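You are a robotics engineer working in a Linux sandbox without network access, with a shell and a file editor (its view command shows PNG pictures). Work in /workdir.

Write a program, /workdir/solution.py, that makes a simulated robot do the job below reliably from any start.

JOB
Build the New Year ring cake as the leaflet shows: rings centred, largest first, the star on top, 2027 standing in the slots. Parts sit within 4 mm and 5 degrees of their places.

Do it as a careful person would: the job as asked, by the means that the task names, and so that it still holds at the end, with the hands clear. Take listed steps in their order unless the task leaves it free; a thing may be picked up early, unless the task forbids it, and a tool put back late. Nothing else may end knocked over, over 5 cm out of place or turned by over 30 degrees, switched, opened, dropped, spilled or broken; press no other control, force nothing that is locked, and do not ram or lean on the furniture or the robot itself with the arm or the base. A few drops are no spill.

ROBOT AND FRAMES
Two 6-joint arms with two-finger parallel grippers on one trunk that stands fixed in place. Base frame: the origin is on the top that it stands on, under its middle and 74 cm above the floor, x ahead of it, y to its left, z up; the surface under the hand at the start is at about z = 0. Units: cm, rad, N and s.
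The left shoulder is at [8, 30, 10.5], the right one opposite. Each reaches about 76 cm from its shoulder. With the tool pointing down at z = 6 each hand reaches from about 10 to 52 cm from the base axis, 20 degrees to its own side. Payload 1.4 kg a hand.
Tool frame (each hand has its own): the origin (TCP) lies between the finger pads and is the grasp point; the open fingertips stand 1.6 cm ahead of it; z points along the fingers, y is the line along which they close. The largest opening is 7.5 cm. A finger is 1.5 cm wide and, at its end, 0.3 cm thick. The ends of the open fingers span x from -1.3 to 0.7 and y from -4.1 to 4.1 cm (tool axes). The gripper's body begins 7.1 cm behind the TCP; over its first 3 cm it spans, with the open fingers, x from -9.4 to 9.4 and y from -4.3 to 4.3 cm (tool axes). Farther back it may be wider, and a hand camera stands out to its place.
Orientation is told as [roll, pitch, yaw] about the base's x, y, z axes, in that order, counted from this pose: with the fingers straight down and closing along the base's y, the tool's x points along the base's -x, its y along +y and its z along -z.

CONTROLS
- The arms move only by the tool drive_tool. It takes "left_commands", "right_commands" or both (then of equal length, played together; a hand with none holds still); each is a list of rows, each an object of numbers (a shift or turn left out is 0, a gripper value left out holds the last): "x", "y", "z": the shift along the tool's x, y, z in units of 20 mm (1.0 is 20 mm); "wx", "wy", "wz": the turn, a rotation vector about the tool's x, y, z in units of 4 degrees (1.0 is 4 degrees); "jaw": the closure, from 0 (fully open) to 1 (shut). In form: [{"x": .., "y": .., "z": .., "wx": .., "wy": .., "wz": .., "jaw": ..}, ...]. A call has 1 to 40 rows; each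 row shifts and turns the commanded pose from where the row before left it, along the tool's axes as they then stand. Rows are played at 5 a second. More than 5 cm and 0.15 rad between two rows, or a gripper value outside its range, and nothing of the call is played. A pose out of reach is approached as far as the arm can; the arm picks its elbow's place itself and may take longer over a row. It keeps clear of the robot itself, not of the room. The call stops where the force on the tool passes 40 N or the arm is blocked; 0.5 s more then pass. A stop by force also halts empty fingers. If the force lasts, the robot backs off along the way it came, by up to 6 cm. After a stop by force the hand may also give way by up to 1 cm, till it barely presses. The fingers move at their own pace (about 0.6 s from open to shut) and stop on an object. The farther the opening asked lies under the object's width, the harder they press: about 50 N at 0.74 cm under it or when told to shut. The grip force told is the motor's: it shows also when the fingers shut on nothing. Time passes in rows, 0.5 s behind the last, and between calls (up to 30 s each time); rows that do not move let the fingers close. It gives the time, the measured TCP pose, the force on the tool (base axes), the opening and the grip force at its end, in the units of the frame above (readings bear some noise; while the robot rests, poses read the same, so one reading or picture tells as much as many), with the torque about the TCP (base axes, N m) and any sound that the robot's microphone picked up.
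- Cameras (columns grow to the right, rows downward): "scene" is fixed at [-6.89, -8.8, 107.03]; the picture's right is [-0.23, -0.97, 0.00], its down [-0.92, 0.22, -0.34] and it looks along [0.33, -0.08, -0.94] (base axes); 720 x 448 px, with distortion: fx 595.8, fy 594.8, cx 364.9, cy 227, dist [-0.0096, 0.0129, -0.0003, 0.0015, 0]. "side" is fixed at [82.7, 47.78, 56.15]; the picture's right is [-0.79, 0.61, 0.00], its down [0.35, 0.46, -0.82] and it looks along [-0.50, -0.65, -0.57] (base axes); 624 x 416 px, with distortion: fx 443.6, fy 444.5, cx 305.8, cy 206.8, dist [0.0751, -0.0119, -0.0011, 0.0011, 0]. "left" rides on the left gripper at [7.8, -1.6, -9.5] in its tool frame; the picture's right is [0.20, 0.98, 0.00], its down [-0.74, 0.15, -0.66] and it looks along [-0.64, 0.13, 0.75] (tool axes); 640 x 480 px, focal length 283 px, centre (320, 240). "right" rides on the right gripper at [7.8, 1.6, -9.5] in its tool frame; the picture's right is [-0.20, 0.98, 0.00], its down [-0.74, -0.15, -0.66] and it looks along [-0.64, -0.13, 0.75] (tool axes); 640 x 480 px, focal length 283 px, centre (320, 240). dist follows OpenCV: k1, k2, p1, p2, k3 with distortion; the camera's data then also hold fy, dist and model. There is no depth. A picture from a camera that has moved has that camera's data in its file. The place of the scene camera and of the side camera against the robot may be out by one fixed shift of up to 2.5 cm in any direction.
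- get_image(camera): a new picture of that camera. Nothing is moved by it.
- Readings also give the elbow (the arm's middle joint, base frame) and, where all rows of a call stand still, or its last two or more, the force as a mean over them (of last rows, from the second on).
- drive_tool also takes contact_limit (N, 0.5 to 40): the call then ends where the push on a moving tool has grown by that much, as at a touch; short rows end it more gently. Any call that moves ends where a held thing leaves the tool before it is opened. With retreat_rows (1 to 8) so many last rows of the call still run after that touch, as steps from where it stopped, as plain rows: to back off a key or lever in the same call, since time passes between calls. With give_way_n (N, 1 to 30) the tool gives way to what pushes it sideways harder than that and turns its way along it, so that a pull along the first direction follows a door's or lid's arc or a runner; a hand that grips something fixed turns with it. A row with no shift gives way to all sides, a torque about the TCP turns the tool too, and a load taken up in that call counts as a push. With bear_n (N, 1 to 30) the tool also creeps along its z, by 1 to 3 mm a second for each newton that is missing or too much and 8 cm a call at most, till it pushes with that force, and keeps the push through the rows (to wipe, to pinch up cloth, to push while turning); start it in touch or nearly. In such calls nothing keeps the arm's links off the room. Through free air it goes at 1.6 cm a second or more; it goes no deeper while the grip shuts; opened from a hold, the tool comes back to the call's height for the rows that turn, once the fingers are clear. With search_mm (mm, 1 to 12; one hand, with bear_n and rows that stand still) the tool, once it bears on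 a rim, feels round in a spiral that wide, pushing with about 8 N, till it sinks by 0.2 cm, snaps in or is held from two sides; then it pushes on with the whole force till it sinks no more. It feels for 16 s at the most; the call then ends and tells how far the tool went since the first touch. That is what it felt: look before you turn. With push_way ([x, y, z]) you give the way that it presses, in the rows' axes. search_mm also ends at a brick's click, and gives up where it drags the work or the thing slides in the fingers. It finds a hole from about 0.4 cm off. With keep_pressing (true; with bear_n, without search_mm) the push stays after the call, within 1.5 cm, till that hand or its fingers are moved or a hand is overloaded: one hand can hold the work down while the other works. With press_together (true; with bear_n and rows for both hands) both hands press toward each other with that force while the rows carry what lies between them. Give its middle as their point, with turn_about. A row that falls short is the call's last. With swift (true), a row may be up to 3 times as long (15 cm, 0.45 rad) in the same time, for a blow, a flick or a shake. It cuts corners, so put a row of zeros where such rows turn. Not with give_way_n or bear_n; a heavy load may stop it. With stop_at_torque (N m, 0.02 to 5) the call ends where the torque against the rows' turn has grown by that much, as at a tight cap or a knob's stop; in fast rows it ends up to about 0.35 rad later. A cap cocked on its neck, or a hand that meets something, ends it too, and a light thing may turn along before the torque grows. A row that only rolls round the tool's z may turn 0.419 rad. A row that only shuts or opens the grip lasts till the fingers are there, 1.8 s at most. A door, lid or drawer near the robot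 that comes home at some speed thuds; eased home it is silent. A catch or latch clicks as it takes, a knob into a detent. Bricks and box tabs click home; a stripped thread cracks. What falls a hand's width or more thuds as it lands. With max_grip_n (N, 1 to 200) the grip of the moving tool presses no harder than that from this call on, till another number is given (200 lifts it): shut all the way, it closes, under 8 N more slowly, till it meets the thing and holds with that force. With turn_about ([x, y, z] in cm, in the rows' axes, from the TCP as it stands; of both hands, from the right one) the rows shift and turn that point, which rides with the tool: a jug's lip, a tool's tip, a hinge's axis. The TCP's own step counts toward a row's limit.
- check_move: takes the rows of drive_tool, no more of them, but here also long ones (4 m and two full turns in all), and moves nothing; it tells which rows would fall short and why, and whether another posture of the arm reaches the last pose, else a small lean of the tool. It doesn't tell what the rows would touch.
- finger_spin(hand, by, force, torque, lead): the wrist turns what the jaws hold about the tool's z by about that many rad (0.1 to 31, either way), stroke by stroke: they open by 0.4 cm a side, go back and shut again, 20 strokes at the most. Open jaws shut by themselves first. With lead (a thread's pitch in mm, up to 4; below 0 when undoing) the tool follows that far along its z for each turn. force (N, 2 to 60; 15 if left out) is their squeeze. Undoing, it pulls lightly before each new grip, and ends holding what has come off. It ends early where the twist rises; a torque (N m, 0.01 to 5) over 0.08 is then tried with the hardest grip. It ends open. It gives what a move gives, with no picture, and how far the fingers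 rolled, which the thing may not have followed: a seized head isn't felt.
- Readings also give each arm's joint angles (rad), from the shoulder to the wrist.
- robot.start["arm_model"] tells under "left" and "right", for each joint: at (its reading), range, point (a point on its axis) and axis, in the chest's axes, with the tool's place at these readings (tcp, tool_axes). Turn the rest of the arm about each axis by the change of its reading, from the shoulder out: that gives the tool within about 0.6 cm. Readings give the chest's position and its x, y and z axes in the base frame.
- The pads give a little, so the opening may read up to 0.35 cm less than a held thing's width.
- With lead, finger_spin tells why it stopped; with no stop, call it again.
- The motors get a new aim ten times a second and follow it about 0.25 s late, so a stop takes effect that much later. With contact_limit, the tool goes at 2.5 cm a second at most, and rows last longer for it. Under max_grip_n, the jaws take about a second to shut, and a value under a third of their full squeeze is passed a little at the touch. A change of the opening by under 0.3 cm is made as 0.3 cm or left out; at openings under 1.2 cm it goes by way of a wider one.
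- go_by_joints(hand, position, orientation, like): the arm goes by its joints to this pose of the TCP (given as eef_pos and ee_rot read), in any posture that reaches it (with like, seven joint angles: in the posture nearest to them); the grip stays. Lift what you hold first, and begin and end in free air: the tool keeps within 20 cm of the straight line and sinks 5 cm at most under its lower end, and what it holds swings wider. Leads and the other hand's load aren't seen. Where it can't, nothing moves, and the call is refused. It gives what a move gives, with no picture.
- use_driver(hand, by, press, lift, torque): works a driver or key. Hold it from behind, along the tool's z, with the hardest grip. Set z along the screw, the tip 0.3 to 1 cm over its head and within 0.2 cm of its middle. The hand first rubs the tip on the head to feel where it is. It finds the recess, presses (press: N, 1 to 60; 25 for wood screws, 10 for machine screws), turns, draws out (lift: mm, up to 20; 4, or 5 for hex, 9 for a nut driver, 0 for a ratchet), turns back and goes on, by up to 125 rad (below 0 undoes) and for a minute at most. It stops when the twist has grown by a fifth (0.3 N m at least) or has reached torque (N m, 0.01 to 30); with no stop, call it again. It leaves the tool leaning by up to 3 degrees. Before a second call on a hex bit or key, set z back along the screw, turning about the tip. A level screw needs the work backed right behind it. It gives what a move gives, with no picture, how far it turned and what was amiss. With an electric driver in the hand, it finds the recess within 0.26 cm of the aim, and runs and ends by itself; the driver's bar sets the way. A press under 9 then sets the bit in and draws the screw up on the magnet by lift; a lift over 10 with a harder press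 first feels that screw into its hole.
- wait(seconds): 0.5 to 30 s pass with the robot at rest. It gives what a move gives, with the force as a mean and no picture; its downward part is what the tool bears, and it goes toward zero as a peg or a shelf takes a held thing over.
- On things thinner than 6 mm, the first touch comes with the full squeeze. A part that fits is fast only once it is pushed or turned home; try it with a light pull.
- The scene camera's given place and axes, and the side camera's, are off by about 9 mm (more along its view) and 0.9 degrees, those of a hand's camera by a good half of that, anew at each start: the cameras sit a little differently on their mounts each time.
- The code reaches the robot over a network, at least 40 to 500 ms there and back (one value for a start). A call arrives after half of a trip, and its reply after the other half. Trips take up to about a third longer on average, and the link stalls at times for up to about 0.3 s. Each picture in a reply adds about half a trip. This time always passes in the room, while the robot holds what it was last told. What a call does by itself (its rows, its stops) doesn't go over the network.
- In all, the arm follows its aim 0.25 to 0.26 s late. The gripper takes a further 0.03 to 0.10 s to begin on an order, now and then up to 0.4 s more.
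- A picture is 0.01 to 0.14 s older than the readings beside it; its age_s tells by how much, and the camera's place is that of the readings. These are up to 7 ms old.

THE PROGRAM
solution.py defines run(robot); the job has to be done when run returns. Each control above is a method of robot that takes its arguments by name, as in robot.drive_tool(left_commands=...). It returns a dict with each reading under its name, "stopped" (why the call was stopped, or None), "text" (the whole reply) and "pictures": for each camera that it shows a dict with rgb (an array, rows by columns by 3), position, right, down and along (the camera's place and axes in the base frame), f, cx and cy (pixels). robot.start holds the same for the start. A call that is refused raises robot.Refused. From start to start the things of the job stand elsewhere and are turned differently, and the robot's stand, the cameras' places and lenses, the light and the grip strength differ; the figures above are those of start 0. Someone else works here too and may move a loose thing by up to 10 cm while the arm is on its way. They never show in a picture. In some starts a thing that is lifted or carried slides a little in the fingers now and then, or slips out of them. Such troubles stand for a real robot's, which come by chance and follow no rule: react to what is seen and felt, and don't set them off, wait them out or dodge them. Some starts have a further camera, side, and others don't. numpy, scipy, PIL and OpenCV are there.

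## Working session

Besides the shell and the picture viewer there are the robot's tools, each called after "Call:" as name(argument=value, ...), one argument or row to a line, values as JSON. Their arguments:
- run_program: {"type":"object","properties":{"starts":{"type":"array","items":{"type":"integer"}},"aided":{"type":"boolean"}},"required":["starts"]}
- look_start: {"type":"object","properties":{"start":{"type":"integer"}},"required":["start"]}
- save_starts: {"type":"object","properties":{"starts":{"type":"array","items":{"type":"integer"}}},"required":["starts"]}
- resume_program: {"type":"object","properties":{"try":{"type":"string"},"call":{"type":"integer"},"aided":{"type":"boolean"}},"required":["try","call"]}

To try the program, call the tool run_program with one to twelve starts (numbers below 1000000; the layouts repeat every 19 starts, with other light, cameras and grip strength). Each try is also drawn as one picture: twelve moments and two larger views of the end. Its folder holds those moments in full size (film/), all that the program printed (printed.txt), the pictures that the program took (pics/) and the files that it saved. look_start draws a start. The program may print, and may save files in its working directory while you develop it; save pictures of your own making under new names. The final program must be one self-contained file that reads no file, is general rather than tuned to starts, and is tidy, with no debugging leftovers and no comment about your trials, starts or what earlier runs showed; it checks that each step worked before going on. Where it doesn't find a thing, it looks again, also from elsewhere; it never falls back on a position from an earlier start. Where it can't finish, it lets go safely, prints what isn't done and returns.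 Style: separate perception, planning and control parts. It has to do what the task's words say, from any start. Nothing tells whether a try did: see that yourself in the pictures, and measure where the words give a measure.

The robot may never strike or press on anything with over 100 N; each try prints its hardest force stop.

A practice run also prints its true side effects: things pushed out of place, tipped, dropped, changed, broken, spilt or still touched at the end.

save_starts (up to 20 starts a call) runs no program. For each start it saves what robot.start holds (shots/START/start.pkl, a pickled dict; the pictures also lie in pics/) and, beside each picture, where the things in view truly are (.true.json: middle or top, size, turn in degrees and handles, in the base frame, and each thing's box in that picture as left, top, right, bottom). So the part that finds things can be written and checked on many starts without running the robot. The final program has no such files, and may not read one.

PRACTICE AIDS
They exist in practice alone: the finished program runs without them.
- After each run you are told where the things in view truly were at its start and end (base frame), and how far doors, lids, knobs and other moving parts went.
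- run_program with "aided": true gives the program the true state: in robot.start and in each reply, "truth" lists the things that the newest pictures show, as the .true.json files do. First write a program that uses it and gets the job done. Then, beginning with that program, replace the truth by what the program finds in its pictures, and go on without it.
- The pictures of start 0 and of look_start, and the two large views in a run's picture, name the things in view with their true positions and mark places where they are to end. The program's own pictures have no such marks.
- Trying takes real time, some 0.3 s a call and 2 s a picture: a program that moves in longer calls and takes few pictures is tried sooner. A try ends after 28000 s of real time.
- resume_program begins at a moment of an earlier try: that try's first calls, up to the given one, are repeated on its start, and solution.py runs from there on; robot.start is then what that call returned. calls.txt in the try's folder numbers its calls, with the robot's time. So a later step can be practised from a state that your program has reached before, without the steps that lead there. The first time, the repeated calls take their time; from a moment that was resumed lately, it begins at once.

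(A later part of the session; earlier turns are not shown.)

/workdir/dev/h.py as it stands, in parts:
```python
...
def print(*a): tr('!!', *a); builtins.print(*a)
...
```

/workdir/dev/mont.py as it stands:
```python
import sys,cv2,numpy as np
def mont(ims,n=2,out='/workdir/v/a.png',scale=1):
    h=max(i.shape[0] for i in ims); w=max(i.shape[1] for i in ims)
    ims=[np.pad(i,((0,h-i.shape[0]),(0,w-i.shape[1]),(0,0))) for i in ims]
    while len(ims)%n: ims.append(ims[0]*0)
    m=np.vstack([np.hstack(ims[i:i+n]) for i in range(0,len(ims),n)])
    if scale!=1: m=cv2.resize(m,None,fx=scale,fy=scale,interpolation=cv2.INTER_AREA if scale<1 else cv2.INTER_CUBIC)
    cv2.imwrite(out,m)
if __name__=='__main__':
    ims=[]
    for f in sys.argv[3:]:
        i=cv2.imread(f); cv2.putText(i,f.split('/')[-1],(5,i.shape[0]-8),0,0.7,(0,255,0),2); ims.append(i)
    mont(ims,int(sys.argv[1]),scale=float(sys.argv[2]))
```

```bash
cd /workdir; cat src/75_* src/80_*
```

```text
# ======================================================================================
# Control: moving one part
# ======================================================================================


class Handling:
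    """One transfer of a part, in which the hand's camera checks each step.

    start and goal are where this camera has the part and its seat, so its own error cancels.
    """

    def __init__(self, table, part, plan):
        self.table, self.part, self.plan = table, part, plan
        self.arm, self.grip = plan.arm, plan.grip
        self.start, self.goal = part.pose, plan.goal
        self.room = table.room(part)
        self.held = Held(part, plan.grip, plan.grasp, plan.grasp)
        self.lifted = False

    @property
    def pick(self):
        return self.start @ self.plan.stance @ self.plan.grasp

    @property
    def held_pose(self):
        return self.arm.tool @ inverse(self.held.grasp)

    def run(self):
        self.approach()
        try:
            self.take()
            self.move()
        except Trouble:
            if self.lifted and self.gripping():
                self.set_aside()
            raise
        finally:
            self.let_go()
        self.sight(0.5)

    def board_error(self, view, pose):
        """What takes the board to where the view has it, with the part at this pose on it."""
        table = self.table
        if not table.over_board(pose):
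            return np.eye(4)
        hide_part(view, self.part, pose)
        for other in table.on_board():
            if other is not self.part and not isinstance(other, Ring):
                hide_part(view, other, other.pose)
        fit = measure_board(view, table.board, table.stacked(), 0.15, 0.005)
        return fit.pose @ inverse(table.board) if fit.share > 0.7 and fit.count > 25 else np.eye(4)

    def sight(self, doubt):
        """Measures the part where it rests."""
        part, view = self.part, self.arm.look()
        fit = measure_resting(view, part, self.start, doubt)
        part.lost = not fit.sound
        if part.lost:
            raise Trouble(f"{part.name} is not where it was")
        step = to_step(inverse(self.start) @ fit.pose)
        self.start = straightened(fit.pose)
        part.pose = straightened(inverse(self.board_error(view, fit.pose)) @ fit.pose)
        if length(step[:3]) > 2.5 or length(step[3:]) > 0.25:
            raise Trouble(f"{part.name} has moved")

    def approach(self):
        arm, part, opening = self.arm, self.part, self.grip.opening
        stand = standing_back(arm, lifted(self.pick, part.lift), self.room, opening)
        arm.go(arm.solve(stand), self.table.room(), opening)
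        self.sight(1.5)
        arm.line(lifted(self.pick, part.lift))
        arm.settle(lifted(self.pick, part.lift), 0.15)
        self.sight(0.4)
        arm.line(lifted(self.pick, 0.35), learn=False)
        arm.settle(lifted(self.pick, 0.35), 0.12, 2)
        arm.lower(self.pick)

    def take(self):
        """Closes the fingers; where the hold is shallow, once more from lower down."""
        for last_try in (False, True):
            self.close()
            reached = inverse(self.start @ self.plan.stance) @ self.arm.tool
            self.held = Held(self.part, self.grip, self.plan.grasp, reached)
            self.track()
            rise = self.held.values[2]
            if last_try or rise > -0.3:
                return
            self.arm.release(self.grip.opening)
            self.arm.lower(lifted(self.arm.tool, max(rise, -0.6)))

    def move(self):
        self.lifted = True
        self.pick_up()
        self.track()
        self.deliver(self.plan.goal)

    def track(self, seat=None, may_jump=True):
        """Measures the part in the fingers, and the seat that it is to go to."""
        if not self.gripping():
            raise Trouble(f"{self.part.name} is not in the fingers")
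        view = self.arm.look()
        self.held.update(view, self.arm.tool, may_jump)
        if seat is not None and self.table.over_board(seat):
            seen = self.find_seat(view, seat)
            self.goal = self.goal if seen is None else levelled(seen, seen[2, 3])

    def carry(self, tool):
        load = self.part.body(inverse(self.held.grasp))[::1 + len(self.part.spheres) // 16]
        joints = self.arm.solve(tool)
        if joint_margin(joints) < -0.2:
            raise Trouble(f"the {self.arm.side} arm cannot reach")
        self.arm.travel(plan_route(self.arm, joints, self.room, self.grip.width, load), speed=2.5)

    def set_aside(self):
        """Puts the part down on a tray, to be taken anew."""
        stops = self.table.stops(self.part)
        if tilt_of(self.start) < 0.2 and length(origin(self.start) - origin(self.goal)) > NUDGE:
            stops = np.concatenate([stops, [self.start @ self.plan.stance]])
        cost = (handling_cost(self.arm, self.part, stops, self.grip, self.room,
                              self.held.grasp[None])[0]
                + 0.03 * length(origin(stops) - origin(self.held_pose)))
        if np.isfinite(cost).any():
            self.goal = stops[cost.argmin()]
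            self.arm.line(lifted(self.arm.tool, 1.5))
            self.deliver(self.goal)

    def let_go(self):
        arm, part = self.arm, self.part
        if self.lifted:
            part.lost = not self.gripping()
            self.start = levelled(self.held_pose, TRAY_TOP if part.lost else self.goal[2, 3])
            part.pose = self.start
        opening = min(self.grip.width + self.spare_opening, FULL_OPENING)
        arm.release(opening)
        above = lifted(arm.tool, part.lift)
        arm.line(above)
        arm.line(standing_back(arm, above, self.room, opening), speed=3.0)


class RingHandling(Handling):
    spare_opening = 1.0

    def close(self):
        """Presses briefly, so that the pads bed in, and then holds lightly."""
        arm = self.arm
        arm.grip(0.0, self.part.squeeze)
        arm.play([{}], max_grip_n=2.5)
        if arm.grip_force > 9.0 or arm.opening < 0.72 * self.grip.width:
            raise Trouble(f"the fingers did not close well on {self.part.name}")

    def gripping(self):
        return self.arm.holding and self.arm.opening > 0.55 * self.grip.width

    def move(self):
        if length(origin(self.goal) - origin(self.start)) < NUDGE and tilt_of(self.start) < 0.1:
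            self.lifted = True
            self.track(self.plan.goal, may_jump=False)
            self.align(self.plan.goal)
        else:
            super().move()

    def pick_up(self):
        arm, ring, grasp = self.arm, self.part, self.held.flat_grasp
        tools = arm.tool @ inverse(grasp) @ ring.swung(np.arange(1, 7) / 6, self.held.squash) @ grasp
        if ring.swing:
            arm.travel(arm.solve(tools), speed=2.0)
        arm.line(lifted(tools[-1], ring.lift))

    def find_seat(self, view, seat):
        return self.board_error(view, self.held_pose) @ seat

    def landing(self, shares):
        """The ring's poses as it is swung down, with its far side on the wall below."""
        ring, squash = self.part, self.held.squash
        on_ring = ring.swing and self.goal[2, 3] > DISC_TOP + RING_HEIGHT / 2
        beyond = ring.middle + 0.2 - ring.far_side(squash) if on_ring else 0.0
        return self.goal @ shift(y=beyond) @ ring.swung(shares, squash)

    def deliver(self, seat):
        arm, held = self.arm, self.held
        self.carry(lifted(self.landing(1.0) @ held.grasp, 2.0))
        self.track(seat)
        if self.part.swing:
            shares = np.linspace(1, 0, 7)
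            tools = self.landing(shares) @ between(held.flat_grasp, held.grasp, shares)
            arm.travel(arm.solve(lifted(tools, 0.1)), speed=1.5)
            self.track(seat)
        self.align(seat)

    def align(self, seat):
        """Brings the ring over its place, barely lifted, and lets it down there."""
        def tool(height):
            return lifted(self.goal @ held.flat_grasp, height)

        arm, held, height = self.arm, self.held, 0.1 if self.part.swing else 0.3
        arm.line(tool(height), learn=False)
        for _ in range(3):
            arm.settle(tool(height), 0.08, 3)
            self.track(seat, may_jump=False)
            if length((origin(tool(height)) - origin(arm.tool))[:2]) < 0.1:
                break
        arm.lower(tool(-0.15))


class SolidHandling(Handling):
    """Stands the star or a figure in its seat, or the star on a tray."""

    spare_opening = 1.5
    PROBES = [(0, 0), (0, 0), (0.16, 0), (-0.16, 0), (0, 0.22), (0, -0.22), (0.3, 0), (-0.3, 0)]

    def close(self):
        self.arm.grip(self.grip.width - 0.4, self.part.squeeze)

    def gripping(self):
        return self.arm.holding and self.arm.grip_force > 1.0

    def pick_up(self):
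        self.arm.line(lifted(self.arm.tool, self.part.lift))

    def find_seat(self, view, seat):
        """The seat as the view has the slots' rails or the top ring, or None."""
        table, part = self.table, self.part
        error = self.board_error(view, self.held_pose)
        if isinstance(part, Figure):
            spread = np.array([0.3, 0.3, 0.1, 0.005, 0.005, 0.01])
            fit = fit_outline(view, rail_model(), around(error @ table.board), spread, (6, 4, 3, 2))
            seen = fit.pose @ inverse(table.board) @ seat
        else:
            fit = measure_resting(view, table.rings[-1], error @ table.rings[-1].pose, 0.2, 0.005)
            seen = shift(*origin(fit.pose) + (RING_HEIGHT - PEG_LENGTH) * UP - origin(seat)) @ seat
        return seen if fit.share > 0.5 and fit.count > 25 else None

    def deliver(self, seat):
        def tool(height):
            return lifted(self.goal @ shift(*probe) @ self.held.grasp, height)

        arm, hover, probe, rim = self.arm, self.part.seat_depth + 0.35, (0, 0), -np.inf
        self.carry(tool(hover + 1.5))
        self.track(seat)
        for probe in self.PROBES:
            arm.line(tool(hover), learn=False)
            for _ in range(3):
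                arm.settle(tool(hover), 0.05, 3)
                self.track(seat)
                if length((origin(tool(hover)) - origin(arm.tool))[:2]) < 0.07:
                    break
            arm.lower(tool(-0.25))
            self.track(may_jump=False)
            height = self.held_pose[2, 3] - self.goal[2, 3]
            if height < max(0.25, rim - 0.45) or not self.table.over_board(seat):
                return
            rim = max(rim, height)
        raise Trouble(f"{self.part.name} does not go into its seat")


# ======================================================================================
# Control: looking for things
# ======================================================================================


class Scout:
    """Finds the board and the parts: roughly from afar, then exactly with a hand's camera."""

    LOOKOUT = np.array([0.0, -0.05, 1.5, 1.45, np.pi / 2, 0.0])

    def __init__(self, robot, arms, table):
        self.robot, self.arms, self.table = robot, arms, table
        self.views = []
        self.corrections = {camera: np.eye(4) for camera in ("scene", "side")
                            if camera in robot.start["pictures"]}

    def park(self, but=None):
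        for arm in self.arms:
            if arm is not but and length(arm.joints - arm.parked) > 0.3:
                arm.go(arm.parked, self.table.room())

    def make_ready(self, arm):
        """Clears the table for this arm; tells whether it had to be calibrated first."""
        self.park(but=arm)
        fresh = arm.start_up_cost > 0
        if fresh:
            arm.calibrate(self.table)
        return fresh

    def overviews(self):
        """Views of the whole table: by the fixed cameras, then by the raised hands."""
        for camera, correction in self.corrections.items():
            self.park()
            picture = self.robot.get_image(camera=camera)["pictures"][camera]
            yield camera, fixed_view(picture, correction)
        for arm in self.arms:
            self.park(but=arm)
            arm.go(self.LOOKOUT, self.table.room())
            yield arm.side, arm.look()

    def survey(self):
        table = self.table
        for camera, view in itertools.chain(self.overviews(), self.overviews()):
            if (seen := find_board(view)) is not None:
                break
        else:
            raise Trouble("the board is nowhere to be seen")
        table.board = levelled(seen, 0.0)
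        view.pose = table.board @ inverse(seen) @ view.pose
        if camera in self.corrections:
            self.corrections[camera] = table.board @ inverse(seen)
        spots = spots_about(origin(table.board) + TRAY_TOP * UP, 60.0, 0.35)
        for ring in table.rings:
            scores = spot_ring(view, ring, spots)
            if scores.max() > 0.88:
                ring.pose = shift(*spots[scores > scores.max() - 0.02].mean(0))
                ring.lost = False
        table.map_ground()
        for part in table.parts:
            self.find(part, [(camera, view)])
        table.map_ground()
        table.map_trays()

    def hints(self, part, views):
        """Places where the part may be, the likeliest first."""
        table = self.table
        if part.pose is not None:
            yield origin(part.pose)
        spots = spots_about(WORKPLACE + TRAY_TOP * UP, REACH, 0.4)
        astray = np.maximum(outside(region_around(table.ground), spots), 0)
        spots, astray = spots[astray < 20], astray[astray < 20]
        for _, view in itertools.chain(views, self.overviews()):
            if isinstance(part, Ring):
                scores = spot_ring(view, part, spots)
            else:
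                scores = spot_solids(view, spots)
                for other in table.known():
                    if not isinstance(other, Ring):
                        scores[length((spots - origin(other.pose))[:, :2]) < 3.5] = 0.0
            yield from peaks(spots, scores - 0.015 * astray, 1 if isinstance(part, Ring) else 3)

    def find(self, part, views=()):
        if not part.lost:
            return
        for spot in self.hints(part, views):
            eyes = []
            while len(eyes) < 3 and (view := self.look_at(spot, eyes)) is not None:
                eyes.append(view.eye)
                self.views.append(view)
                if len(eyes) > 1:
                    self.examine(spot)
                if not part.lost:
                    return
        raise Trouble(f"{part.name} is nowhere to be seen")

    def look_at(self, target, eyes):
        """A close view of the target, or None if it is out of reach."""
        room = self.table.room()
        (cost, joints), arm = min(((plan_view(arm, target, eyes, room), arm)
                                   for arm in self.arms), key=lambda plan: plan[0][0])
        if not np.isfinite(cost):
            return None
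        if self.make_ready(arm):
            return self.look_at(target, eyes)
        arm.go(joints, room)
        return arm.look()

    def examine(self, spot):
        """Takes note of all the lost parts that the views show near the spot."""
        table = self.table
        for view, part in itertools.product(self.views, table.known()):
            if not isinstance(part, Ring):
                hide_part(view, part, part.pose)
        kinds = {part.name: part for part in table.parts if part.lost}.values()
        taken = []
        for kind, pose in recognise(self.views, kinds, table.search_spots(spot, 11.0), table.known()):
            part = next((part for part in table.parts if part.lost and part.name == kind.name), None)
            if part and not any(part.clashes(pose, other) for other in taken):
                part.pose, part.lost = straightened(pose), False
                taken.append(part)


# ======================================================================================
# Control: the job
# ======================================================================================


class Builder:
    MOVES_PER_PART = 12
    TROUBLES = 25

    def __init__(self, robot):
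        self.robot = robot
        self.arms = [Arm(robot, "right"), Arm(robot, "left")]
        self.table = Table([arm.foot for arm in self.arms])
        self.scout = Scout(robot, self.arms, self.table)
        self.figures = []

    def build(self):
        for arm in self.arms:
            arm.wake()
        self.scout.survey()
        for _ in range(self.TROUBLES):
            try:
                while (part := self.next_part()) is not None:
                    self.advance(part)
                return
            except (Trouble, self.robot.Refused) as trouble:
                print(trouble)

    def in_place(self, part):
        if part.lost:
            return False
        aside, up, turned_by = part.offset(self.table.board)
        return aside < (part.aim if part.nudges < 2 else 0.36) and up < 0.4 and turned_by < 0.07

    def next_part(self):
        """The first part, in the leaflet's order, that is not in its place."""
        table = self.table
        for part in [*table.rings, table.star]:
            if not self.in_place(part):
                return part
        if not self.figures:
            for figure, slot in plan_figures(self.arms, table):
                figure.slot = slot
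                self.figures.append(figure)
        return next((figure for figure in self.figures if not self.in_place(figure)), None)

    def advance(self, part):
        """Takes one step toward putting the part in its place."""
        table = self.table
        for other in table.parts:
            if other.lost:
                return self.scout.find(other)
        first = table.next_to_move(part)
        plan = plan_move(self.arms, table, first, aside=first is not part)
        if not np.isfinite(plan.cost):
            raise Trouble(f"{first.name} is out of reach")
        if self.scout.make_ready(plan.arm):
            return
        self.scout.views.clear()
        first.moves += 1
        if first.moves > self.MOVES_PER_PART:
            raise Trouble(f"{first.name} does not get to its place")
        first.nudges += length(origin(plan.goal) - origin(first.pose)) < NUDGE
        (RingHandling if isinstance(first, Ring) else SolidHandling)(table, first, plan).run()


def run(robot):
    builder = Builder(robot)
    builder.build()
    builder.scout.park()
```

```bash
cd /workdir; ls runs | tail -20; cat dev/sum.sh; cat dev/v1.py; cat dev/ed.py; for s in 9 7; do echo == $s; head -c 200 runs/031_start$s/printed.txt; done
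```

```text
025_start1
025_start3
025_start6
026_start1
026_start2
026_start7
026_start9
027_start1
027_start3
027_start9
028_start2
029_start11
029_start15
029_start8
030_start12
030_start15
031_start110
031_start113
031_start7
031_start9
#!/bin/bash
# sum.sh run-prefix : condensed traces
for d in /workdir/runs/$1*; do echo "== $(basename $d)"; grep -E '!!|MOVED|find|Error|calibrated' $d/trace.txt | cut -c1-170
python3 - $d <<'PY'
import sys,re,numpy as np
L=open(sys.argv[1]+'/trace.txt').read().split('\n')
o=[]
for l in L:
    m=re.search(r'END .*OFF \[(.*)\] z(\S+) T(\d+) Y(\S+)',l)
    if m:
        d=np.hypot(*map(float,m[1].split()));y=(int(m[4])+90)%180-90
        o.append('%.0f'%(10*d)+('z'+m[2] if abs(float(m[2]))>.15 else '')+('T'+m[3] if int(m[3])>1 else '')+('Y%d'%y if 'ring' not in l and abs(y)>1 else ''))
print('END mm:',' '.join(o),'| moves',sum(' cost ' in l for l in L),'lowers',sum('lowered' in l for l in L),L[-2])
PY
done
from lib import *
import pickle,sys,glob
from mont import mont
np.set_printoptions(precision=2,suppress=True,linewidth=170)
def load(run):
    d=glob.glob(f'/workdir/runs/{run}*')[0] if '_' not in str(run) else f'/workdir/runs/{run}'
    return pickle.load(open(d+'/log.pkl','rb'))['log']
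def pic_of(e):
    p=e['pic']
    return dict(p,rgb=cv2.imdecode(p['rgb'],1)) if p['rgb'].ndim<3 else p
def view_of(e):
    v=View(pic_of(e),e['cam']);v.hide_hand(e['tool'],e['opening']);return v
def draw(v,model,pose,im=None,k=2,col=None):
    if im is None: im=cv2.resize(v.rgb[:,:,::-1].astype('u1'),None,fx=k,fy=k,interpolation=cv2.INTER_CUBIC)
    o=outline_in(v,model,pose)
    if len(o.points)==0: return im
    px,n=o.seen_in(v,pose);d,f=model.edges(v,pose,o,px,n,2);ok=f&(np.abs(d)<2*model.roughness)
    for p,s in zip(px,ok):
        cv2.circle(im,tuple(((p+.5)*k-.5).round().astype(int).tolist()),1,col or ((0,255,0) if s else (255,0,255)),-1)
    return im
def tile(ims,cols,path='/workdir/v/a.png'):
    h=max(i.shape[0] for i in ims);w=max(i.shape[1] for i in ims);rows=-(-len(ims)//cols)
    out=np.zeros((rows*h,cols*w,3),'u1')
    for k,i in enumerate(ims): out[k//cols*h:k//cols*h+i.shape[0],k%cols*w:k%cols*w+i.shape[1]]=i
    cv2.imwrite(path,out)
if __name__=='__main__':
    L=load(sys.argv[1]);ims=[]
    for i in map(int,sys.argv[2:]):
        im=np.ascontiguousarray(pic_of(L[i])['rgb'][:,:,::-1]);cv2.putText(im,str(i),(5,20),0,.7,(0,255,255),2);ims.append(im)
    tile(ims,2 if len(ims)<5 else 3)
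def edit(path, *pairs):
    path='/workdir/'+path
    s=open(path).read()
    for a,b in pairs:
        assert s.count(a)>=1, (path,a)
        s=s.replace(a,b)
    open(path,'w').write(s)
def cut(path,a,b,new):
    path='/workdir/'+path
    s=open(path).read();i=s.index(a);j=s.index(b,i) if b else len(s)
    open(path,'w').write(s[:i]+new+s[j:])
== 9
the right arm was stopped: stopped in row 8 (right hand): the held thing left the tool; the commanded pose is now the measured one
the fingers did not close well on the 8.8 cm ring
== 7
the fingers did not close well on the 14.8 cm ring
a figure 2 is not where it was
```

```bash
cd /workdir; awk '/the 11.2 cm ring right|the 11.2 cm ring left/{f=1} f{print; n++} n>75{exit}' runs/031_start9/trace.txt | cut -c1-200
```

```text
 444 the 11.2 cm ring right cost 1.2 width 1.5 pitch -0.2 [ 34.5  -61.77   0.4 ] -> [ 45.74 -21.98   6.8 ]
 449     #63 rest 1.5  0.90/179 step [-0.69 -0.45  0.14] err [-1.04 -0.37  0.14] T1/0 
 455     #64 rest 0.4  0.93/174 step [0.11 0.22 0.02] err [-0.93 -0.15  0.16] T1/0 
 461     lowered to -0.30 [ 3.1 -2.8  3. ]
 464     #65 held 0.90 1.40/3 [-0.09  0.03  0.13  0.    0.04  0.01  0.9 ] err [-0.5  -0.31  0.04] T2/0 
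 471     #66 held 0.88 1.38/1 [-0.1   0.02  0.06  0.02  0.04  0.02  0.9 ] err [-0.25 -0.13  0.38] T50/51 
 478     #67 held 0.86 1.38/2 [ 0.04  0.02 -0.06 -0.04  0.01 -0.    0.88] err [0.06 0.45 0.33] T54/55 OFF [-2.   -2.57] z-0.6 T55 Y72
 478         seat [ 0.01  0.09 -0.01] board 1.00/87
 485     #68 held 0.82 1.38/2 [ 0.02  0.   -0.13 -0.   -0.    0.01  0.89] err [ 0.11  0.4  -0.1 ] T0/0 OFF [-0.6  -1.17] z0.0 T0 Y82
 485         seat [-0.23 -0.03  0.02] board 1.00/63
 491     #69 held 0.92 1.38/2 [ 0.02 -0.01 -0.16 -0.02 -0.    0.01  0.89] err [ 0.16  0.4  -0.03] T0/1 OFF [-0.2  -0.07] z-0.1 T1 Y81
 491         seat [-0.17 -0.03  0.07] board 1.00/71
 495     #70 held 0.68 1.40/2 [ 0.02 -0.   -0.18 -0.06  0.    0.01  0.88] err [ 0.15  0.46 -0.01] T3/4 OFF [0.1  0.03] z-0.4 T4 Y82
 495         seat [-0.19 -0.    0.05] board 1.00/67
 500     #71 held 0.87 1.38/3 [ 0.02 -0.   -0.16 -0.06 -0.    0.01  0.89] err [ 0.14  0.37 -0.09] T3/3 OFF [-0.1   0.03] z-0.3 T3 Y81
 500         seat [-0.19 -0.04  0.02] board 1.00/70
 501     lowered to -0.20 [-0.1 -0.6  0.8]
 506     #72 rest 0.5  0.92/184 step [-0.01 -0.06 -0.26] err [-0.1  -0.1  -0.24] T0/0 OFF [-0.1   0.03] z0.0 T0 Y81
 506         judged [-0.01 -0.03 -0.21] board 1.00/81
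 548 calibrated left 9 [ 0.35 -1.68] [ 1.1   0.15 -0.55  2.15 -0.65  4.64]
 548 the 10.0 cm ring left cost 11.4 width 1.5 pitch -0.1 [48.85 15.76  0.4 ] -> [43.25 11.13  0.4 ]
 559     #82 rest 1.5  0.89/167 step [-0.37  0.43 -0.34] err [-0.27  0.22 -0.34] T0/0 
 566     #83 rest 0.4  0.89/158 step [-0.12  0.08 -0.11] err [-0.39  0.29 -0.45] T0/0 
 570     lowered to -0.13 [0.6 0.  0.9]
 573     #84 held 0.87 1.38/4 [0.09 0.   0.01 0.02 0.02 0.01 0.89] err [-0.28 -0.13 -0.54] T1/1 OFF [ 3.4  37.93] z-7.8 T1 Y1
 580     #85 held 0.91 1.38/2 [-0.01 -0.02 -0.06 -0.04  0.08  0.01  0.89] err [-0.33 -0.25 -0.12] T39/40 OFF [ 2.8  39.03] z-7.5 T40 Y-2
 584     #86 held 0.83 1.38/2 [-0.01  0.   -0.19 -0.1   0.12  0.01  0.9 ] err [-0.01 -0.17 -0.34] T39/41 OFF [-3.   33.73] z-7.3 T41 Y43
 590     #87 held 0.80 1.30/3 [-0.   -0.02 -0.24 -0.05  0.03  0.02  0.86] err [-0.06 -0.12 -0.5 ] T2/3 OFF [-1.8  33.03] z-7.8 T3 Y47
 596     #88 held 0.80 1.30/3 [-0.01 -0.01 -0.19 -0.03  0.02  0.02  0.86] err [-0.13 -0.23 -0.4 ] T2/2 OFF [-1.8  33.13] z-7.6 T2 Y46
 600     #89 held 0.81 1.30/3 [-0.02 -0.01 -0.19 -0.03  0.02  0.02  0.86] err [-0.1  -0.28 -0.27] T2/2 OFF [-1.7  33.13] z-7.6 T2 Y46
 602     lowered to -0.29 [ 7.6 -4.9  2.1]
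 607     #90 rest 0.5  0.87/172 step [-0.11 -0.04 -0.46] err [-0.64 -0.   -0.46] T0/0 OFF [-1.7  33.13] z-7.8 T0 Y46
 607         judged [-2.6  33.11 -8.26] board 0.78/128
 617 the 10.0 cm ring right cost 2.6 width 1.5 pitch -0.5 [43.14 11.14 -0.06] -> [ 45.74 -21.98   8.2 ]
 627     #91 rest 1.5  0.90/179 step [1.02 0.41 0.99] err [0.36 0.39 0.53] T1/0 
 635     #92 rest 0.4  0.84/153 step [ 0.18 -0.25  0.1 ] err [0.53 0.13 0.62] T1/0 
 640     lowered to -0.06 [11.5 12.2  3.5]
 643     #93 held 0.80 1.35/4 [ 0.21 -0.07  0.07  0.01 -0.02  0.01  0.88] err [ 1.02 -0.14  0.62] T2/0 
 649     #94 held 0.89 1.33/3 [ 0.22 -0.06  0.06  0.05 -0.    0.    0.88] err [ 0.85 -0.11  1.16] T34/35 
 655     #95 held 0.79 1.33/3 [ 0.2  -0.05  0.08  0.05  0.    0.01  0.87] err [ 0.38 -0.87  0.32] T36/37 OFF [-1.5   2.43] z0.4 T37 Y8
 655         seat [0. 0. 0.] board 0.72/13
 660     #96 held 0.79 1.33/3 [ 0.15 -0.05  0.06  0.   -0.01  0.02  0.87] err [ 0.2  -0.66 -0.2 ] T0/1 OFF [-0.8   1.13] z0.0 T1 Y11
 660         seat [ 0.05 -0.13  0.  ] board 1.00/47
 667     #97 held 0.78 1.33/3 [ 0.15 -0.05  0.06 -0.01 -0.01  0.02  0.87] err [ 0.18 -0.55 -0.11] T0/0 OFF [0.   0.03] z0.0 T0 Y11
 667         seat [0.03 0.   0.02] board 0.98/43
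 671     #98 held 0.84 1.33/3 [ 0.15 -0.05  0.06 -0.01 -0.01  0.02  0.87] err [ 0.21 -0.57 -0.12] T1/1 OFF [0.2  0.03] z0.1 T1 Y11
 671         seat [ 0.03 -0.02  0.01] board 1.00/44
 675     #99 held 0.85 1.33/3 [ 0.15 -0.06  0.06 -0.01 -0.02  0.01  0.87] err [ 0.21 -0.56 -0.08] T0/0 OFF [0.   0.03] z0.1 T0 Y11
 675         seat [ 0.06 -0.03  0.06] board 1.00/43
 677     lowered to -0.10 [4.7 0.1 3.9]
 678    ** MOVED almond ring11.2 [45.3, -21.3, 7.5] -12.0 -> [46.4, -21.9, 7.5] -24.0 tilt 0
 681     #100 rest 0.5  0.74/147 step [ 0.17 -0.09 -0.17] err [ 0.08 -0.24 -0.11] T0/0 OFF [0.1  0.13] z0.0 T0 Y17
 681         judged [ 0.08  0.09 -0.16] board 0.96/46
 681 the 8.8 cm ring right cost 0.4 width 1.5 pitch -0.2 [29.6  12.61  0.4 ] -> [ 45.74 -21.98   9.6 ]
 686     #101 rest 1.5  0.90/155 step [1.83 0.64 0.7 ] err [0.35 0.49 0.7 ] T1/0 
 689     #102 rest 0.4  0.89/143 step [ 0.15 -0.18  0.01] err [0.51 0.3  0.71] T1/0 
 693     lowered to 1.01 [ 5.4 11.9  0.9]
 701 !! the fingers did not close well on the 8.8 cm ring
 701 the 8.8 cm ring right cost 0.4 width 1.5 pitch -0.2 [31.58 13.06  1.11] -> [ 45.74 -21.98   9.6 ]
 705     #103 rest 1.5  0.89/162 step [ 0.05  0.   -0.02] err [0.46 0.12 0.68] T0/0 
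 709     #104 rest 0.4  0.91/152 step [-0.29  0.14  0.02] err [0.17 0.26 0.71] T1/0 
 715     lowered to -0.20 [4.3 5.7 0.8]
 718     #105 held 0.93 1.33/5 [ 0.2  -0.08  0.11  0.03  0.    0.02  0.87] err [ 0.31 -0.11  0.7 ] T1/0 
 721     #106 held 0.90 1.33/4 [ 0.21 -0.09  0.09  0.   -0.01  0.01  0.87] err [ 0.33 -0.19  0.64] T0/1 
 727     #107 held 0.87 1.33/3 [ 0.06 -0.06  0.22  0.01  0.01  0.01  0.85] err [-0.12 -0.82 -0.12] T1/1 OFF [-0.2   0.23] z1.9 T1 Y-26
 727         seat [-0.11 -0.23 -0.02] board 1.00/68
 731     #108 held 0.82 1.33/4 [ 0.06 -0.06  0.21  0.01  0.01  0.01  0.85] err [-0.17 -0.67 -0.14] T0/1 OFF [ 0.   -0.07] z0.3 T1 Y-26
 731         seat [-0.15 -0.1   0.01] board 1.00/63
 735     #109 held 0.84 1.33/3 [ 0.06 -0.06  0.2   0.01  0.01  0.01  0.85] err [-0.24 -0.63 -0.17] T0/1 OFF [ 0.2  -0.07] z0.4 T1 Y-25
 735         seat [-0.16 -0.08 -0.02] board 1.00/63
 737     #110 held 0.83 1.33/4 [ 0.07 -0.06  0.19  0.01  0.01  0.    0.85] err [-0.26 -0.6  -0.21] T0/1 OFF [0.1  0.03] z0.4 T1 Y-25
 737         seat [-0.17 -0.06 -0.04] board 1.00/64
 739     lowered to -0.05 [-3.2 -0.8 -2. ]
 744     #111 rest 0.5  0.81/145 step [ 0.12  0.   -0.24] err [-0.07 -0.16 -0.28] T0/0 OFF [0.   0.03] z0.0 T0 Y-25
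 744         judged [ 0.05 -0.02 -0.2 ] board 0.99/86
 744 the 7.6 cm ring right cost 1.2 width 1.5 pitch -0.3 [ 53.05 -57.22   0.4 ] -> [ 45.74 -21.98  11.  ]
```

```bash
cd /workdir; awk '/the 12.4 cm ring right|the 12.4 cm ring left/{f=1} f{print; n++} n>45{exit}' runs/031_start113/trace.txt | cut -c1-200; ls runs/031_start113 runs/031_start113/film; ls runs/031_start113/pics | head -80 | tr '\n' ' '; awk '$0 ~ /./' runs/031_start113/calls.txt | sed -n '1,3p'; grep -nE ' (39[0-9]|40[0-9]|41[0-5])\.[0-9]' runs/031_start113/calls.txt | cut -c1-200
```

```text
 327 the 12.4 cm ring right cost 1.1 width 1.5 pitch -0.1 [ 41.12 -44.52   0.4 ] -> [ 47.24 -20.12   5.4 ]
 331     #53 rest 1.5  0.92/197 step [-0.05 -0.23 -0.1 ] err [-0.17 -0.08 -0.1 ] T0/0 
 335     #54 rest 0.4  0.92/180 step [-0.07  0.05  0.08] err [-0.24 -0.03 -0.02] T0/0 
 338     lowered to -0.29 [-1.8  0.8  2.6]
 342     #55 held 0.89 1.35/4 [-0.03 -0.06  0.14  0.    0.01  0.03  0.88] err [ 0.29  0.19 -0.13] T0/0 
 348     #56 held 0.94 1.32/3 [-0.02 -0.07  0.16  0.02  0.03  0.02  0.88] err [0.11 0.3  0.57] T59/60 
 353     #57 held 0.83 1.32/2 [-0.02 -0.07  0.18  0.02  0.03  0.01  0.87] err [0.01 0.6  0.59] T60/61 OFF [-2.1 -4.1] z-1.2 T61 Y51
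 353         seat [0. 0. 0.] board 0.67/52
 359     #58 held 0.81 1.32/3 [-0.02 -0.08  0.1   0.01  0.01  0.02  0.87] err [ 0.27  0.77 -0.05] T1/0 OFF [-0.7 -1.5] z0.0 T0 Y42
 359         seat [-0.05  0.14  0.17] board 0.81/54
 362     #59 held 0.90 1.32/2 [-0.01 -0.08  0.07 -0.02  0.01  0.02  0.87] err [0.37 0.74 0.04] T0/1 OFF [-0.1  0.1] z-0.1 T1 Y42
 362         seat [-0.01  0.13  0.26] board 0.77/60
 363     lowered to 0.03 [6.6 2.1 1.4]
 368     #60 rest 0.5  0.88/188 step [-0.06  0.09 -0.14] err [0.04 0.14 0.12] T0/0 OFF [0.  0.1] z0.0 T0 Y42
 368         judged [ 0.05  0.1  -0.17] board 0.86/74
 368 the 11.2 cm ring right cost 0.9 width 1.5 pitch -0.1 [ 34.76 -58.99   0.4 ] -> [ 47.24 -20.12   6.8 ]
 373     #61 rest 1.5  0.92/190 step [-0.01 -0.23  0.13] err [-0.22 -0.19  0.13] T0/0 
 377     #62 rest 0.4  0.93/174 step [0.07 0.23 0.02] err [-0.15  0.04  0.15] T0/0 
 381     lowered to -0.24 [ 0.8 -1.8  3.2]
 384     #63 held 0.91 1.29/3 [ 0.13 -0.02  0.11  0.01 -0.    0.02  0.92] err [-0.33 -0.34 -0.09] T0/1 
 390     #64 held 0.90 1.16/4 [ 0.02 -0.    0.09 -0.03  0.05  0.    0.85] err [-0.51 -0.47  0.61] T54/53 
 397     #65 held 0.84 1.16/4 [ 0.    0.01 -0.03 -0.02  0.05  0.02  0.84] err [ 0.18 -0.41  0.62] T50/51 OFF [-2.4  2.9] z-1.0 T51 Y63
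 397         seat [0. 0. 0.] board 0.87/20
 402     #66 held 0.86 1.16/5 [ 0.01  0.   -0.06 -0.    0.    0.01  0.84] err [ 0.5  -0.64 -0.06] T0/0 OFF [-1.2  1.4] z0.0 T0 Y56
 402         seat [-0.07 -0.11  0.12] board 1.00/54
 406    ** MOVED almond ring13.6 [45.6, -20.5, 4.7] -118.0 -> [45.7, -20.9, 4.7] -119.0 tilt 0
 406    ** MOVED almond ring12.4 [45.8, -20.8, 6.1] -48.0 -> [53.5, -35.9, 1.7] 175.0 tilt 3
 408     #67 held 0.71 1.16/4 [ 0.02  0.03  0.1  -0.05 -0.02  0.02  0.84] err [ 0.47 -0.69  0.07] T2/3 OFF [-0.1  0. ] z-0.3 T3 Y57
 408         seat [-0.01 -0.02  0.25] board 0.74/42
 411     #68 held 0.72 1.16/4 [ 0.03  0.03  0.11 -0.05 -0.02  0.02  0.84] err [ 0.49 -0.65  0.02] T2/3 OFF [-0.2  0. ] z-0.4 T3 Y57
 411         seat [ 0.01 -0.04  0.24] board 0.74/43
 414     #69 held 0.74 1.16/5 [ 0.03  0.02  0.12 -0.05 -0.02  0.02  0.84] err [ 0.46 -0.64  0.07] T2/3 OFF [-0.1  0. ] z-0.6 T3 Y57
 414         seat [-0.05 -0.03  0.24] board 0.72/41
 414     lowered to -0.05 [-3.1 -0.5 -3.7]
 418     #70 rest 0.5  0.50/70 step [-0.38 -1.8   0.1 ] err [-0.71 -1.56  2.04] T0/7 OFF [ 0.2 -0.3] z-2.4 T7 Y58
 418 !! the 11.2 cm ring is not where it was
 418 look_at [ 47.1  -20.17   7.04] 0
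 422 look_at [ 47.1  -20.17   7.04] 1
 426     #72 recognise
 426 look_at [ 47.1  -20.17   7.04] 2
 433     #73 recognise
 441 look_at [ 54.8 -36.    0.4] 0
 447 look_at [ 54.8 -36.    0.4] 1
 451     #76 recognise
 451 look_at [ 54.8 -36.    0.4] 2
 461     #77 recognise
runs/031_start113:
calls.txt
film
film.png
pics
printed.txt
solution.py
trace.txt

runs/031_start113/film:
00_0s.png
01_50s.png
02_219s.png
03_337s.png
04_632s.png
05_913s.png
06_1225s.png
07_1460s.png
08_1859s.png
09_2167s.png
10_2625s.png
11_2700s.png
000_left.json 000_left.png 000_right.json 000_right.png 000_scene.json 000_scene.png 000_side.json 000_side.png 007_scene.json 007_scene.png 010_right.json 010_right.png 012_right.json 012_right.png 015_right.json 015_right.png 017_right.json 017_right.png 020_right.json 020_right.png 022_right.json 022_right.png 025_right.json 025_right.png 027_right.json 027_right.png 030_right.json 030_right.png 033_right.json 033_right.png 035_right.json 035_right.png 038_right.json 038_right.png 041_right.json 041_right.png 043_right.json 043_right.png 046_right.json 046_right.png 049_right.json 049_right.png 051_right.json 051_right.png 054_right.json 054_right.png 056_right.json 056_right.png 063_right.json 063_right.png 066_right.json 066_right.png 069_right.json 069_right.png 071_right.json 071_right.png 077_right.json 077_right.png 079_right.json 079_right.png 084_right.json 084_right.png 088_right.json 088_right.png 090_right.json 090_right.png 096_right.json 096_right.png 098_right.json 098_right.png 102_right.json 102_right.png 106_right.json 106_right.png 110_right.json 110_right.png 116_right.json 116_right.png 118_right.json 118_right.png 1 0.8 s go_by_joints
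2 6.6 s drive_tool
3 7.5 s go_by_joints
209:209 390.4 s drive_tool
210:210 390.5 s get_image
211:211 396.8 s drive_tool
212:212 396.8 s get_image
213:213 402.4 s drive_tool
214:214 402.5 s get_image
215:215 404.5 s drive_tool
216:216 405.6 s drive_tool
217:217 406.6 s drive_tool
218:218 407.6 s drive_tool
219:219 407.6 s get_image
220:220 408.7 s drive_tool
221:221 409.7 s drive_tool
222:222 410.7 s drive_tool
223:223 410.8 s get_image
224:224 411.9 s drive_tool
225:225 412.9 s drive_tool
226:226 413.9 s drive_tool
227:227 414.0 s get_image
228:228 415.1 s drive_tool
```

```bash
cd /workdir; awk '/the 13.6 cm ring right|the 13.6 cm ring left/{f=1} f{print; n++} n>125{exit}' runs/031_start7/trace.txt | cut -c1-200 | grep -E 'cost|judged|MOVED|rest 0.5|lowered|!!'
```

```text
 322 the 13.6 cm ring right cost 2.4 width 1.5 pitch -0.4 [46.21  0.59  0.4 ] -> [ 45.38 -20.96   4.  ]
 337     lowered to 0.05 [11.3 12.7  1.8]
 367     lowered to -0.02 [6.5 4.6 3.1]
 373     #48 rest 0.5  0.83/199 step [-0.11  0.12 -0.16] err [-0.01 -0.03 -0.11] T0/0 OFF [-0.1   0.14] z0.0 T0 Y-30
 373         judged [-0.1   0.15 -0.2 ] board 1.00/92
 373 the 12.4 cm ring right cost 1.2 width 1.5 pitch -0.2 [ 42.71 -42.64   0.4 ] -> [ 45.38 -20.96   5.4 ]
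 388     lowered to -0.03 [-5.4  1.  -0.8]
 416     lowered to 0.09 [6.4 2.6 1.6]
 423     #56 rest 0.5  0.93/204 step [-0.02 -0.08 -0.28] err [-0.13 -0.01 -0.23] T0/0 OFF [ 0.   -0.06] z0.0 T0 Y33
 423         judged [-0.01 -0.02 -0.18] board 1.00/96
 423 the 11.2 cm ring right cost 1.1 width 1.5 pitch -0.2 [ 37.63 -57.51   0.4 ] -> [ 45.38 -20.96   6.8 ]
 445     lowered to -0.01 [ 1.  -1.7  2.6]
 478     lowered to 0.06 [7.1 1.  0.7]
 484     #64 rest 0.5  0.82/171 step [-0.01 -0.14 -0.25] err [-0.18 -0.29 -0.24] T0/0 OFF [ 0.   -0.06] z0.0 T0 Y60
 484         judged [-0.06 -0.09 -0.16] board 1.00/83
 529 the 10.0 cm ring left cost 11.4 width 1.5 pitch -0.2 [49.65 15.23  0.4 ] -> [42.88 12.06  0.4 ]
 554     lowered to -0.19 [-1.2  1.6 -0.4]
 591     lowered to -0.06 [-2.4  2.6  0.7]
 597     #83 rest 0.5  0.89/173 step [-0.09  0.06 -0.36] err [-0.61  0.05 -0.36] T1/0 OFF [-2.1  33.14] z-7.8 T0 Y29
 597         judged [-3.05 33.17 -8.16] board 0.73/118
 607 the 10.0 cm ring right cost 2.5 width 1.5 pitch -0.5 [42.33 12.21  0.04] -> [ 45.38 -20.96   8.2 ]
 630     lowered to 0.20 [2.1 2.6 0.7]
 662     lowered to 0.05 [ 1.8  0.8 -0.5]
 668     #92 rest 0.5  0.79/157 step [ 0.01 -0.   -0.19] err [ 0.02 -0.21 -0.16] T0/0 OFF [-0.1   0.04] z0.0 T0 Y-4
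 668         judged [-0.1   0.   -0.19] board 1.00/55
 668 the 8.8 cm ring right cost 0.5 width 1.5 pitch -0.2 [30.28 12.49  0.4 ] -> [ 45.38 -20.96   9.6 ]
 686     lowered to -0.11 [2.4 5.7 0.9]
 716     lowered to 0.03 [-1.1  1.1  1. ]
 721     #101 rest 0.5  0.89/161 step [ 0.   -0.04 -0.19] err [-0.1  -0.26 -0.23] T0/0 OFF [0.   0.14] z0.0 T0 Y-47
 721         judged [-0.07  0.08 -0.14] board 1.00/104
 721 the 7.6 cm ring right cost 1.8 width 1.5 pitch -0.4 [ 56.53 -54.89   0.4 ] -> [ 45.38 -20.96  11.  ]
 740     lowered to 0.14 [ 0.8 -1.1  2. ]
 759     lowered to 0.09 [6.9 4.  4.2]
 764     #108 rest 0.5  0.89/148 step [ 0.25  0.28 -0.46] err [ 0.29  0.05 -0.46] T0/0 OFF [0.   0.04] z0.0 T0 Y20
 764         judged [ 0.29  0.11 -0.46] board 1.00/80
 764 the 7.6 cm ring right cost 0.7 width 1.5 pitch -0.3 [ 45.67 -20.85  10.54] -> [ 45.38 -20.96  11.  ]
 775     lowered to 0.04 [5.7 2.2 1.3]
 788     lowered to 0.04 [1.9 0.7 2.2]
 793     #114 rest 0.5  0.85/141 step [ 0.13  0.28 -0.46] err [ 0.13  0.01 -0.49] T1/0 OFF [0.   0.04] z0.0 T0 Y22
 793         judged [ 0.15  0.1  -0.43] board 1.00/92
 793 the 7.6 cm ring right cost 0.7 width 1.5 pitch -0.3 [ 45.53 -20.86  10.57] -> [ 45.38 -20.96  11.  ]
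 807     lowered to -0.61 [7.6 3.5 3.6]
```

```bash
cd /workdir; grep -nE ' (67[0-9]|68[0-2])\.[0-9]' runs/031_start9/calls.txt | cut -c1-200; grep -E 'MOVED' runs/031_start*/trace.txt | cut -c1-170; cp solution.py dev/sol_031.py
cat > solution.py <<'E'
import numpy as np, cv2
def show(r, tag):
    print(tag, r['time'], r['right_eef_pos'], r['right_ft_force'], r['right_gripper_width'], r['right_grip_force'])
    for t in r.get('truth', []):
        if 'ring' in t['name'] and t['centre'][2] > 3.5: print('  ', t)
def run(robot):
    show(robot.start, 'start')
    for c in ('side', 'right', 'scene'):
        try: r = robot.get_image(camera=c)
        except robot.Refused: pass
    show(r, 'pic')
    show(robot.wait(seconds=2), 'wait')
E
```

```text
330:330 670.7 s drive_tool
331:331 671.0 s get_image
332:332 672.4 s drive_tool
333:333 673.7 s drive_tool
334:334 675.0 s drive_tool
335:335 675.3 s get_image
336:336 676.7 s drive_tool
337:337 677.7 s drive_tool
338:338 679.5 s drive_tool
339:339 681.4 s drive_tool
340:340 681.6 s get_image
runs/031_start113/trace.txt: 406    ** MOVED almond ring13.6 [45.6, -20.5, 4.7] -118.0 -> [45.7, -20.9, 4.7] -119.0 tilt 0
runs/031_start113/trace.txt: 406    ** MOVED almond ring12.4 [45.8, -20.8, 6.1] -48.0 -> [53.5, -35.9, 1.7] 175.0 tilt 3
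runs/031_start9/trace.txt: 235    ** MOVED almond ring8.8 [29.5, 13.4, 1.1] -91.0 -> [30.2, 13.1, 1.1] -92.0 tilt 0
runs/031_start9/trace.txt: 236    ** MOVED almond ring8.8 [30.2, 13.1, 1.1] -92.0 -> [30.9, 13.6, 1.1] -103.0 tilt 0
runs/031_start9/trace.txt: 678    ** MOVED almond ring11.2 [45.3, -21.3, 7.5] -12.0 -> [46.4, -21.9, 7.5] -24.0 tilt 0
```

Call:
resume_program(
  try="031_start113",
  call=215,
  aided=true,
)

```text
start 113: the program crashed; ended at 405 s after 3 calls; force stops 0; side effects: rc ring4 is still touched; picture: runs/032_start113/film.png
truly, at the start (base frame, cm): slate cake board middle [43.2, -20.8, 1.0], turned -90.0 degrees; almond ring middle [30.2, 12.5, 1.1], turned -90.0 degrees; almond ring middle [52.2, -58.6, 1.1], turned -93.0 degrees; almond ring middle [46.5, 1.0, 1.1], turned -90.0 degrees; almond ring middle [39.5, -45.3, 1.1], turned -93.0 degrees; almond ring middle [33.1, -59.6, 1.1], turned -93.0 degrees; almond ring middle [49.5, 15.8, 1.1], turned -90.0 degrees; almond ring middle [30.2, 12.5, 1.1], turned -90.0 degrees; almond ring middle [52.2, -58.6, 1.1], turned -93.0 degrees; almond ring middle [46.5, 1.0, 1.1], turned -90.0 degrees; almond ring middle [39.5, -45.3, 1.1], turned -93.0 degrees; chocolate star topper middle [26.5, -2.5, 3.9], turned -90.0 degrees; chocolate figure two middle [21.7, -20.3, 3.7], turned -67.0 degrees; chocolate figure zero middle [26.3, -31.4, 3.7], turned -67.0 degrees; chocolate figure two middle [24.0, -25.8, 3.7], turned -67.0 degrees; chocolate figure seven middle [19.4, -14.8, 3.7], turned -67.0 degrees
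truly, at the end (base frame, cm): slate cake board middle [43.2, -20.8, 1.0], turned -90.0 degrees; almond ring middle [45.7, -20.9, 1.9], turned -117.0 degrees; almond ring middle [45.8, -20.6, 3.3], turned -34.0 degrees; almond ring middle [45.6, -20.5, 4.7], turned -118.0 degrees; almond ring middle [45.8, -20.8, 6.1], turned -48.0 degrees; almond ring middle [45.6, -20.5, 7.5], turned -35.0 degrees; almond ring middle [49.5, 15.8, 1.1], turned -90.0 degrees; almond ring middle [30.2, 12.5, 1.1], turned -90.0 degrees; almond ring middle [52.2, -58.6, 1.1], turned -93.0 degrees; almond ring middle [46.5, 1.0, 1.1], turned -90.0 degrees; almond ring middle [39.5, -45.3, 1.1], turned -93.0 degrees; chocolate star topper middle [26.5, -2.5, 3.9], turned -90.0 degrees; chocolate figure two middle [21.7, -20.3, 3.7], turned -67.0 degrees; chocolate figure zero middle [26.3, -31.4, 3.7], turned -67.0 degrees; chocolate figure two middle [24.0, -25.8, 3.7], turned -67.0 degrees; chocolate figure seven middle [19.4, -14.8, 3.7], turned -67.0 degrees
start 404.5 [48.9, -23.84, 9.0] [-8.9, -0.8, -4.3] 1.16 4.2
   {'name': 'almond ring', 'centre': [45.6, -20.5, 4.7], 'size': [13.6, 13.6, 1.4], 'yaw': -118.0, 'tilt': 0, 'foot_top_z': [4.0, 5.4]}
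   {'name': 'almond ring', 'centre': [45.8, -20.8, 6.1], 'size': [12.4, 12.4, 1.4], 'yaw': -48.0, 'tilt': 0, 'foot_top_z': [5.4, 6.8]}
   {'name': 'almond ring', 'centre': [45.6, -20.5, 7.5], 'size': [11.2, 11.2, 1.4], 'yaw': -35.0, 'tilt': 1, 'foot_top_z': [6.8, 8.3]}
Traceback (most recent call last):
  File "solution.py", line 11, in run
    show(r, 'pic')
    ~~~~^^^^^^^^^^
  File "solution.py", line 3, in show
    print(tag, r['time'], r['right_eef_pos'], r['right_ft_force'], r['right_gripper_width'], r['right_grip_force'])
               ~^^^^^^^^
KeyError: 'time'
```

```bash
cd /workdir; cat > solution.py <<'E'
import numpy as np, cv2
def show(r, tag):
    print(tag, r.get('time'), r.get('right_eef_pos'), r.get('right_ee_rot'), r.get('right_ft_force'), r.get('right_gripper_width'), r.get('right_grip_force'))
    for t in r.get('truth', []):
        if 'ring' in t['name'] and t['size'][0] > 11: print('  ', *t.values())
def run(robot):
    show(robot.start, 'start'); print(robot.start['text'][:600])
    for c in ('side', 'right', 'scene'):
        try: r = robot.get_image(camera=c)
        except robot.Refused: pass
    show(robot.wait(seconds=2), 'wait')
E
python3 - <<'E'
import cv2,glob,numpy as np
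f=sorted(glob.glob('/workdir/runs/032_start113/pics/*.png'));print(f)
E
```

```text
['/workdir/runs/032_start113/pics/247_side.png', '/workdir/runs/032_start113/pics/248_right.png', '/workdir/runs/032_start113/pics/249_scene.png']
```

Call:
resume_program(
  try="031_start113",
  call=216,
  aided=true,
)

```text
start 113: the program ran to its end; ended at 409 s after 4 calls; force stops 0; side effects: rc ring4 is still touched; picture: runs/033_start113/film.png
truly, at the start (base frame, cm): slate cake board middle [43.2, -20.8, 1.0], turned -90.0 degrees; almond ring middle [30.2, 12.5, 1.1], turned -90.0 degrees; almond ring middle [52.2, -58.6, 1.1], turned -93.0 degrees; almond ring middle [46.5, 1.0, 1.1], turned -90.0 degrees; almond ring middle [39.5, -45.3, 1.1], turned -93.0 degrees; almond ring middle [33.1, -59.6, 1.1], turned -93.0 degrees; almond ring middle [49.5, 15.8, 1.1], turned -90.0 degrees; almond ring middle [30.2, 12.5, 1.1], turned -90.0 degrees; almond ring middle [52.2, -58.6, 1.1], turned -93.0 degrees; almond ring middle [46.5, 1.0, 1.1], turned -90.0 degrees; almond ring middle [39.5, -45.3, 1.1], turned -93.0 degrees; chocolate star topper middle [26.5, -2.5, 3.9], turned -90.0 degrees; chocolate figure two middle [21.7, -20.3, 3.7], turned -67.0 degrees; chocolate figure zero middle [26.3, -31.4, 3.7], turned -67.0 degrees; chocolate figure two middle [24.0, -25.8, 3.7], turned -67.0 degrees; chocolate figure seven middle [19.4, -14.8, 3.7], turned -67.0 degrees
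truly, at the end (base frame, cm): slate cake board middle [43.2, -20.8, 1.0], turned -90.0 degrees; almond ring middle [45.7, -20.9, 1.9], turned -118.0 degrees; almond ring middle [45.8, -20.7, 3.3], turned -34.0 degrees; almond ring middle [45.7, -20.9, 4.7], turned -119.0 degrees; almond ring middle [53.5, -35.9, 1.7], turned 175.0 degrees; almond ring middle [45.8, -20.7, 7.4], turned -33.0 degrees; almond ring middle [49.5, 15.8, 1.1], turned -90.0 degrees; almond ring middle [30.2, 12.5, 1.1], turned -90.0 degrees; almond ring middle [52.2, -58.6, 1.1], turned -93.0 degrees; almond ring middle [46.5, 1.0, 1.1], turned -90.0 degrees; almond ring middle [39.5, -45.3, 1.1], turned -93.0 degrees; chocolate star topper middle [26.5, -2.5, 3.9], turned -90.0 degrees; chocolate figure two middle [21.7, -20.3, 3.7], turned -67.0 degrees; chocolate figure zero middle [26.3, -31.4, 3.7], turned -67.0 degrees; chocolate figure two middle [24.0, -25.8, 3.7], turned -67.0 degrees; chocolate figure seven middle [19.4, -14.8, 3.7], turned -67.0 degrees
start 405.6 [49.1, -23.82, 9.2] [-0.058, -0.162, 0.717] [13.4, 2.6, 2.4] 1.19 5.1
   almond ring [45.7, -20.9, 1.9] [16.0, 16.0, 1.4] -118.0 0 [1.2, 2.6]
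   almond ring [45.8, -20.7, 3.3] [14.8, 14.8, 1.4] -34.0 0 [2.6, 4.0]
   almond ring [45.7, -20.9, 4.7] [13.6, 13.6, 1.4] -119.0 0 [4.0, 5.4]
   almond ring [53.5, -35.9, 1.7] [12.4, 12.4, 1.4] 175.0 3 [0.7, 2.7]
   almond ring [45.8, -20.5, 7.5] [11.2, 11.2, 1.4] -33.0 3 [6.4, 8.7]
time: 405.6
left_eef_pos: [-12.26, 57.32, 19.14]
left_ee_rot: [0.011, -0.229, 2.147]
left_ft_force: [-0.2, -0.3, -0.2]
left_torque: [0.01, -0.03, 0.04]
left_gripper_width: 7.49
left_grip_force: 0.0
left_joint angles: [-2.155, 0.211, 0.0, 1.309, 1.393, 1.58, -0.007]
left_elbow: [1.8, 36.3, 36.31]
right_eef_pos: [49.1, -23.82, 9.2]
right_ee_rot: [-0.058, -0.162, 0.717]
right_ft_force: [13.4, 2.6, 2.4]
right_torque: [0.07, 0.09, -0.05]
right_gripper_width: 1.19
right_grip_force: 5.1
right_joint angles: [0.182, 0.654, 0.0, 1.07, 1.248, 1.538, -0.529]
right_elbow: [23.79, -26.68, 31.39]
right joint
wait 408.6 [49.11, -23.97, 9.08] [-0.063, -0.157, 0.718] [5.3, 0.8, 0.6] 1.16 4.8
   almond ring [45.7, -20.9, 1.9] [16.0, 16.0, 1.4] -118.0 0 [1.2, 2.6]
   almond ring [45.8, -20.7, 3.3] [14.8, 14.8, 1.4] -34.0 0 [2.6, 4.0]
   almond ring [45.7, -20.9, 4.7] [13.6, 13.6, 1.4] -119.0 0 [4.0, 5.4]
   almond ring [53.5, -35.9, 1.7] [12.4, 12.4, 1.4] 175.0 3 [0.7, 2.7]
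   almond ring [45.8, -20.7, 7.4] [11.2, 11.2, 1.4] -33.0 3 [6.2, 8.5]
```

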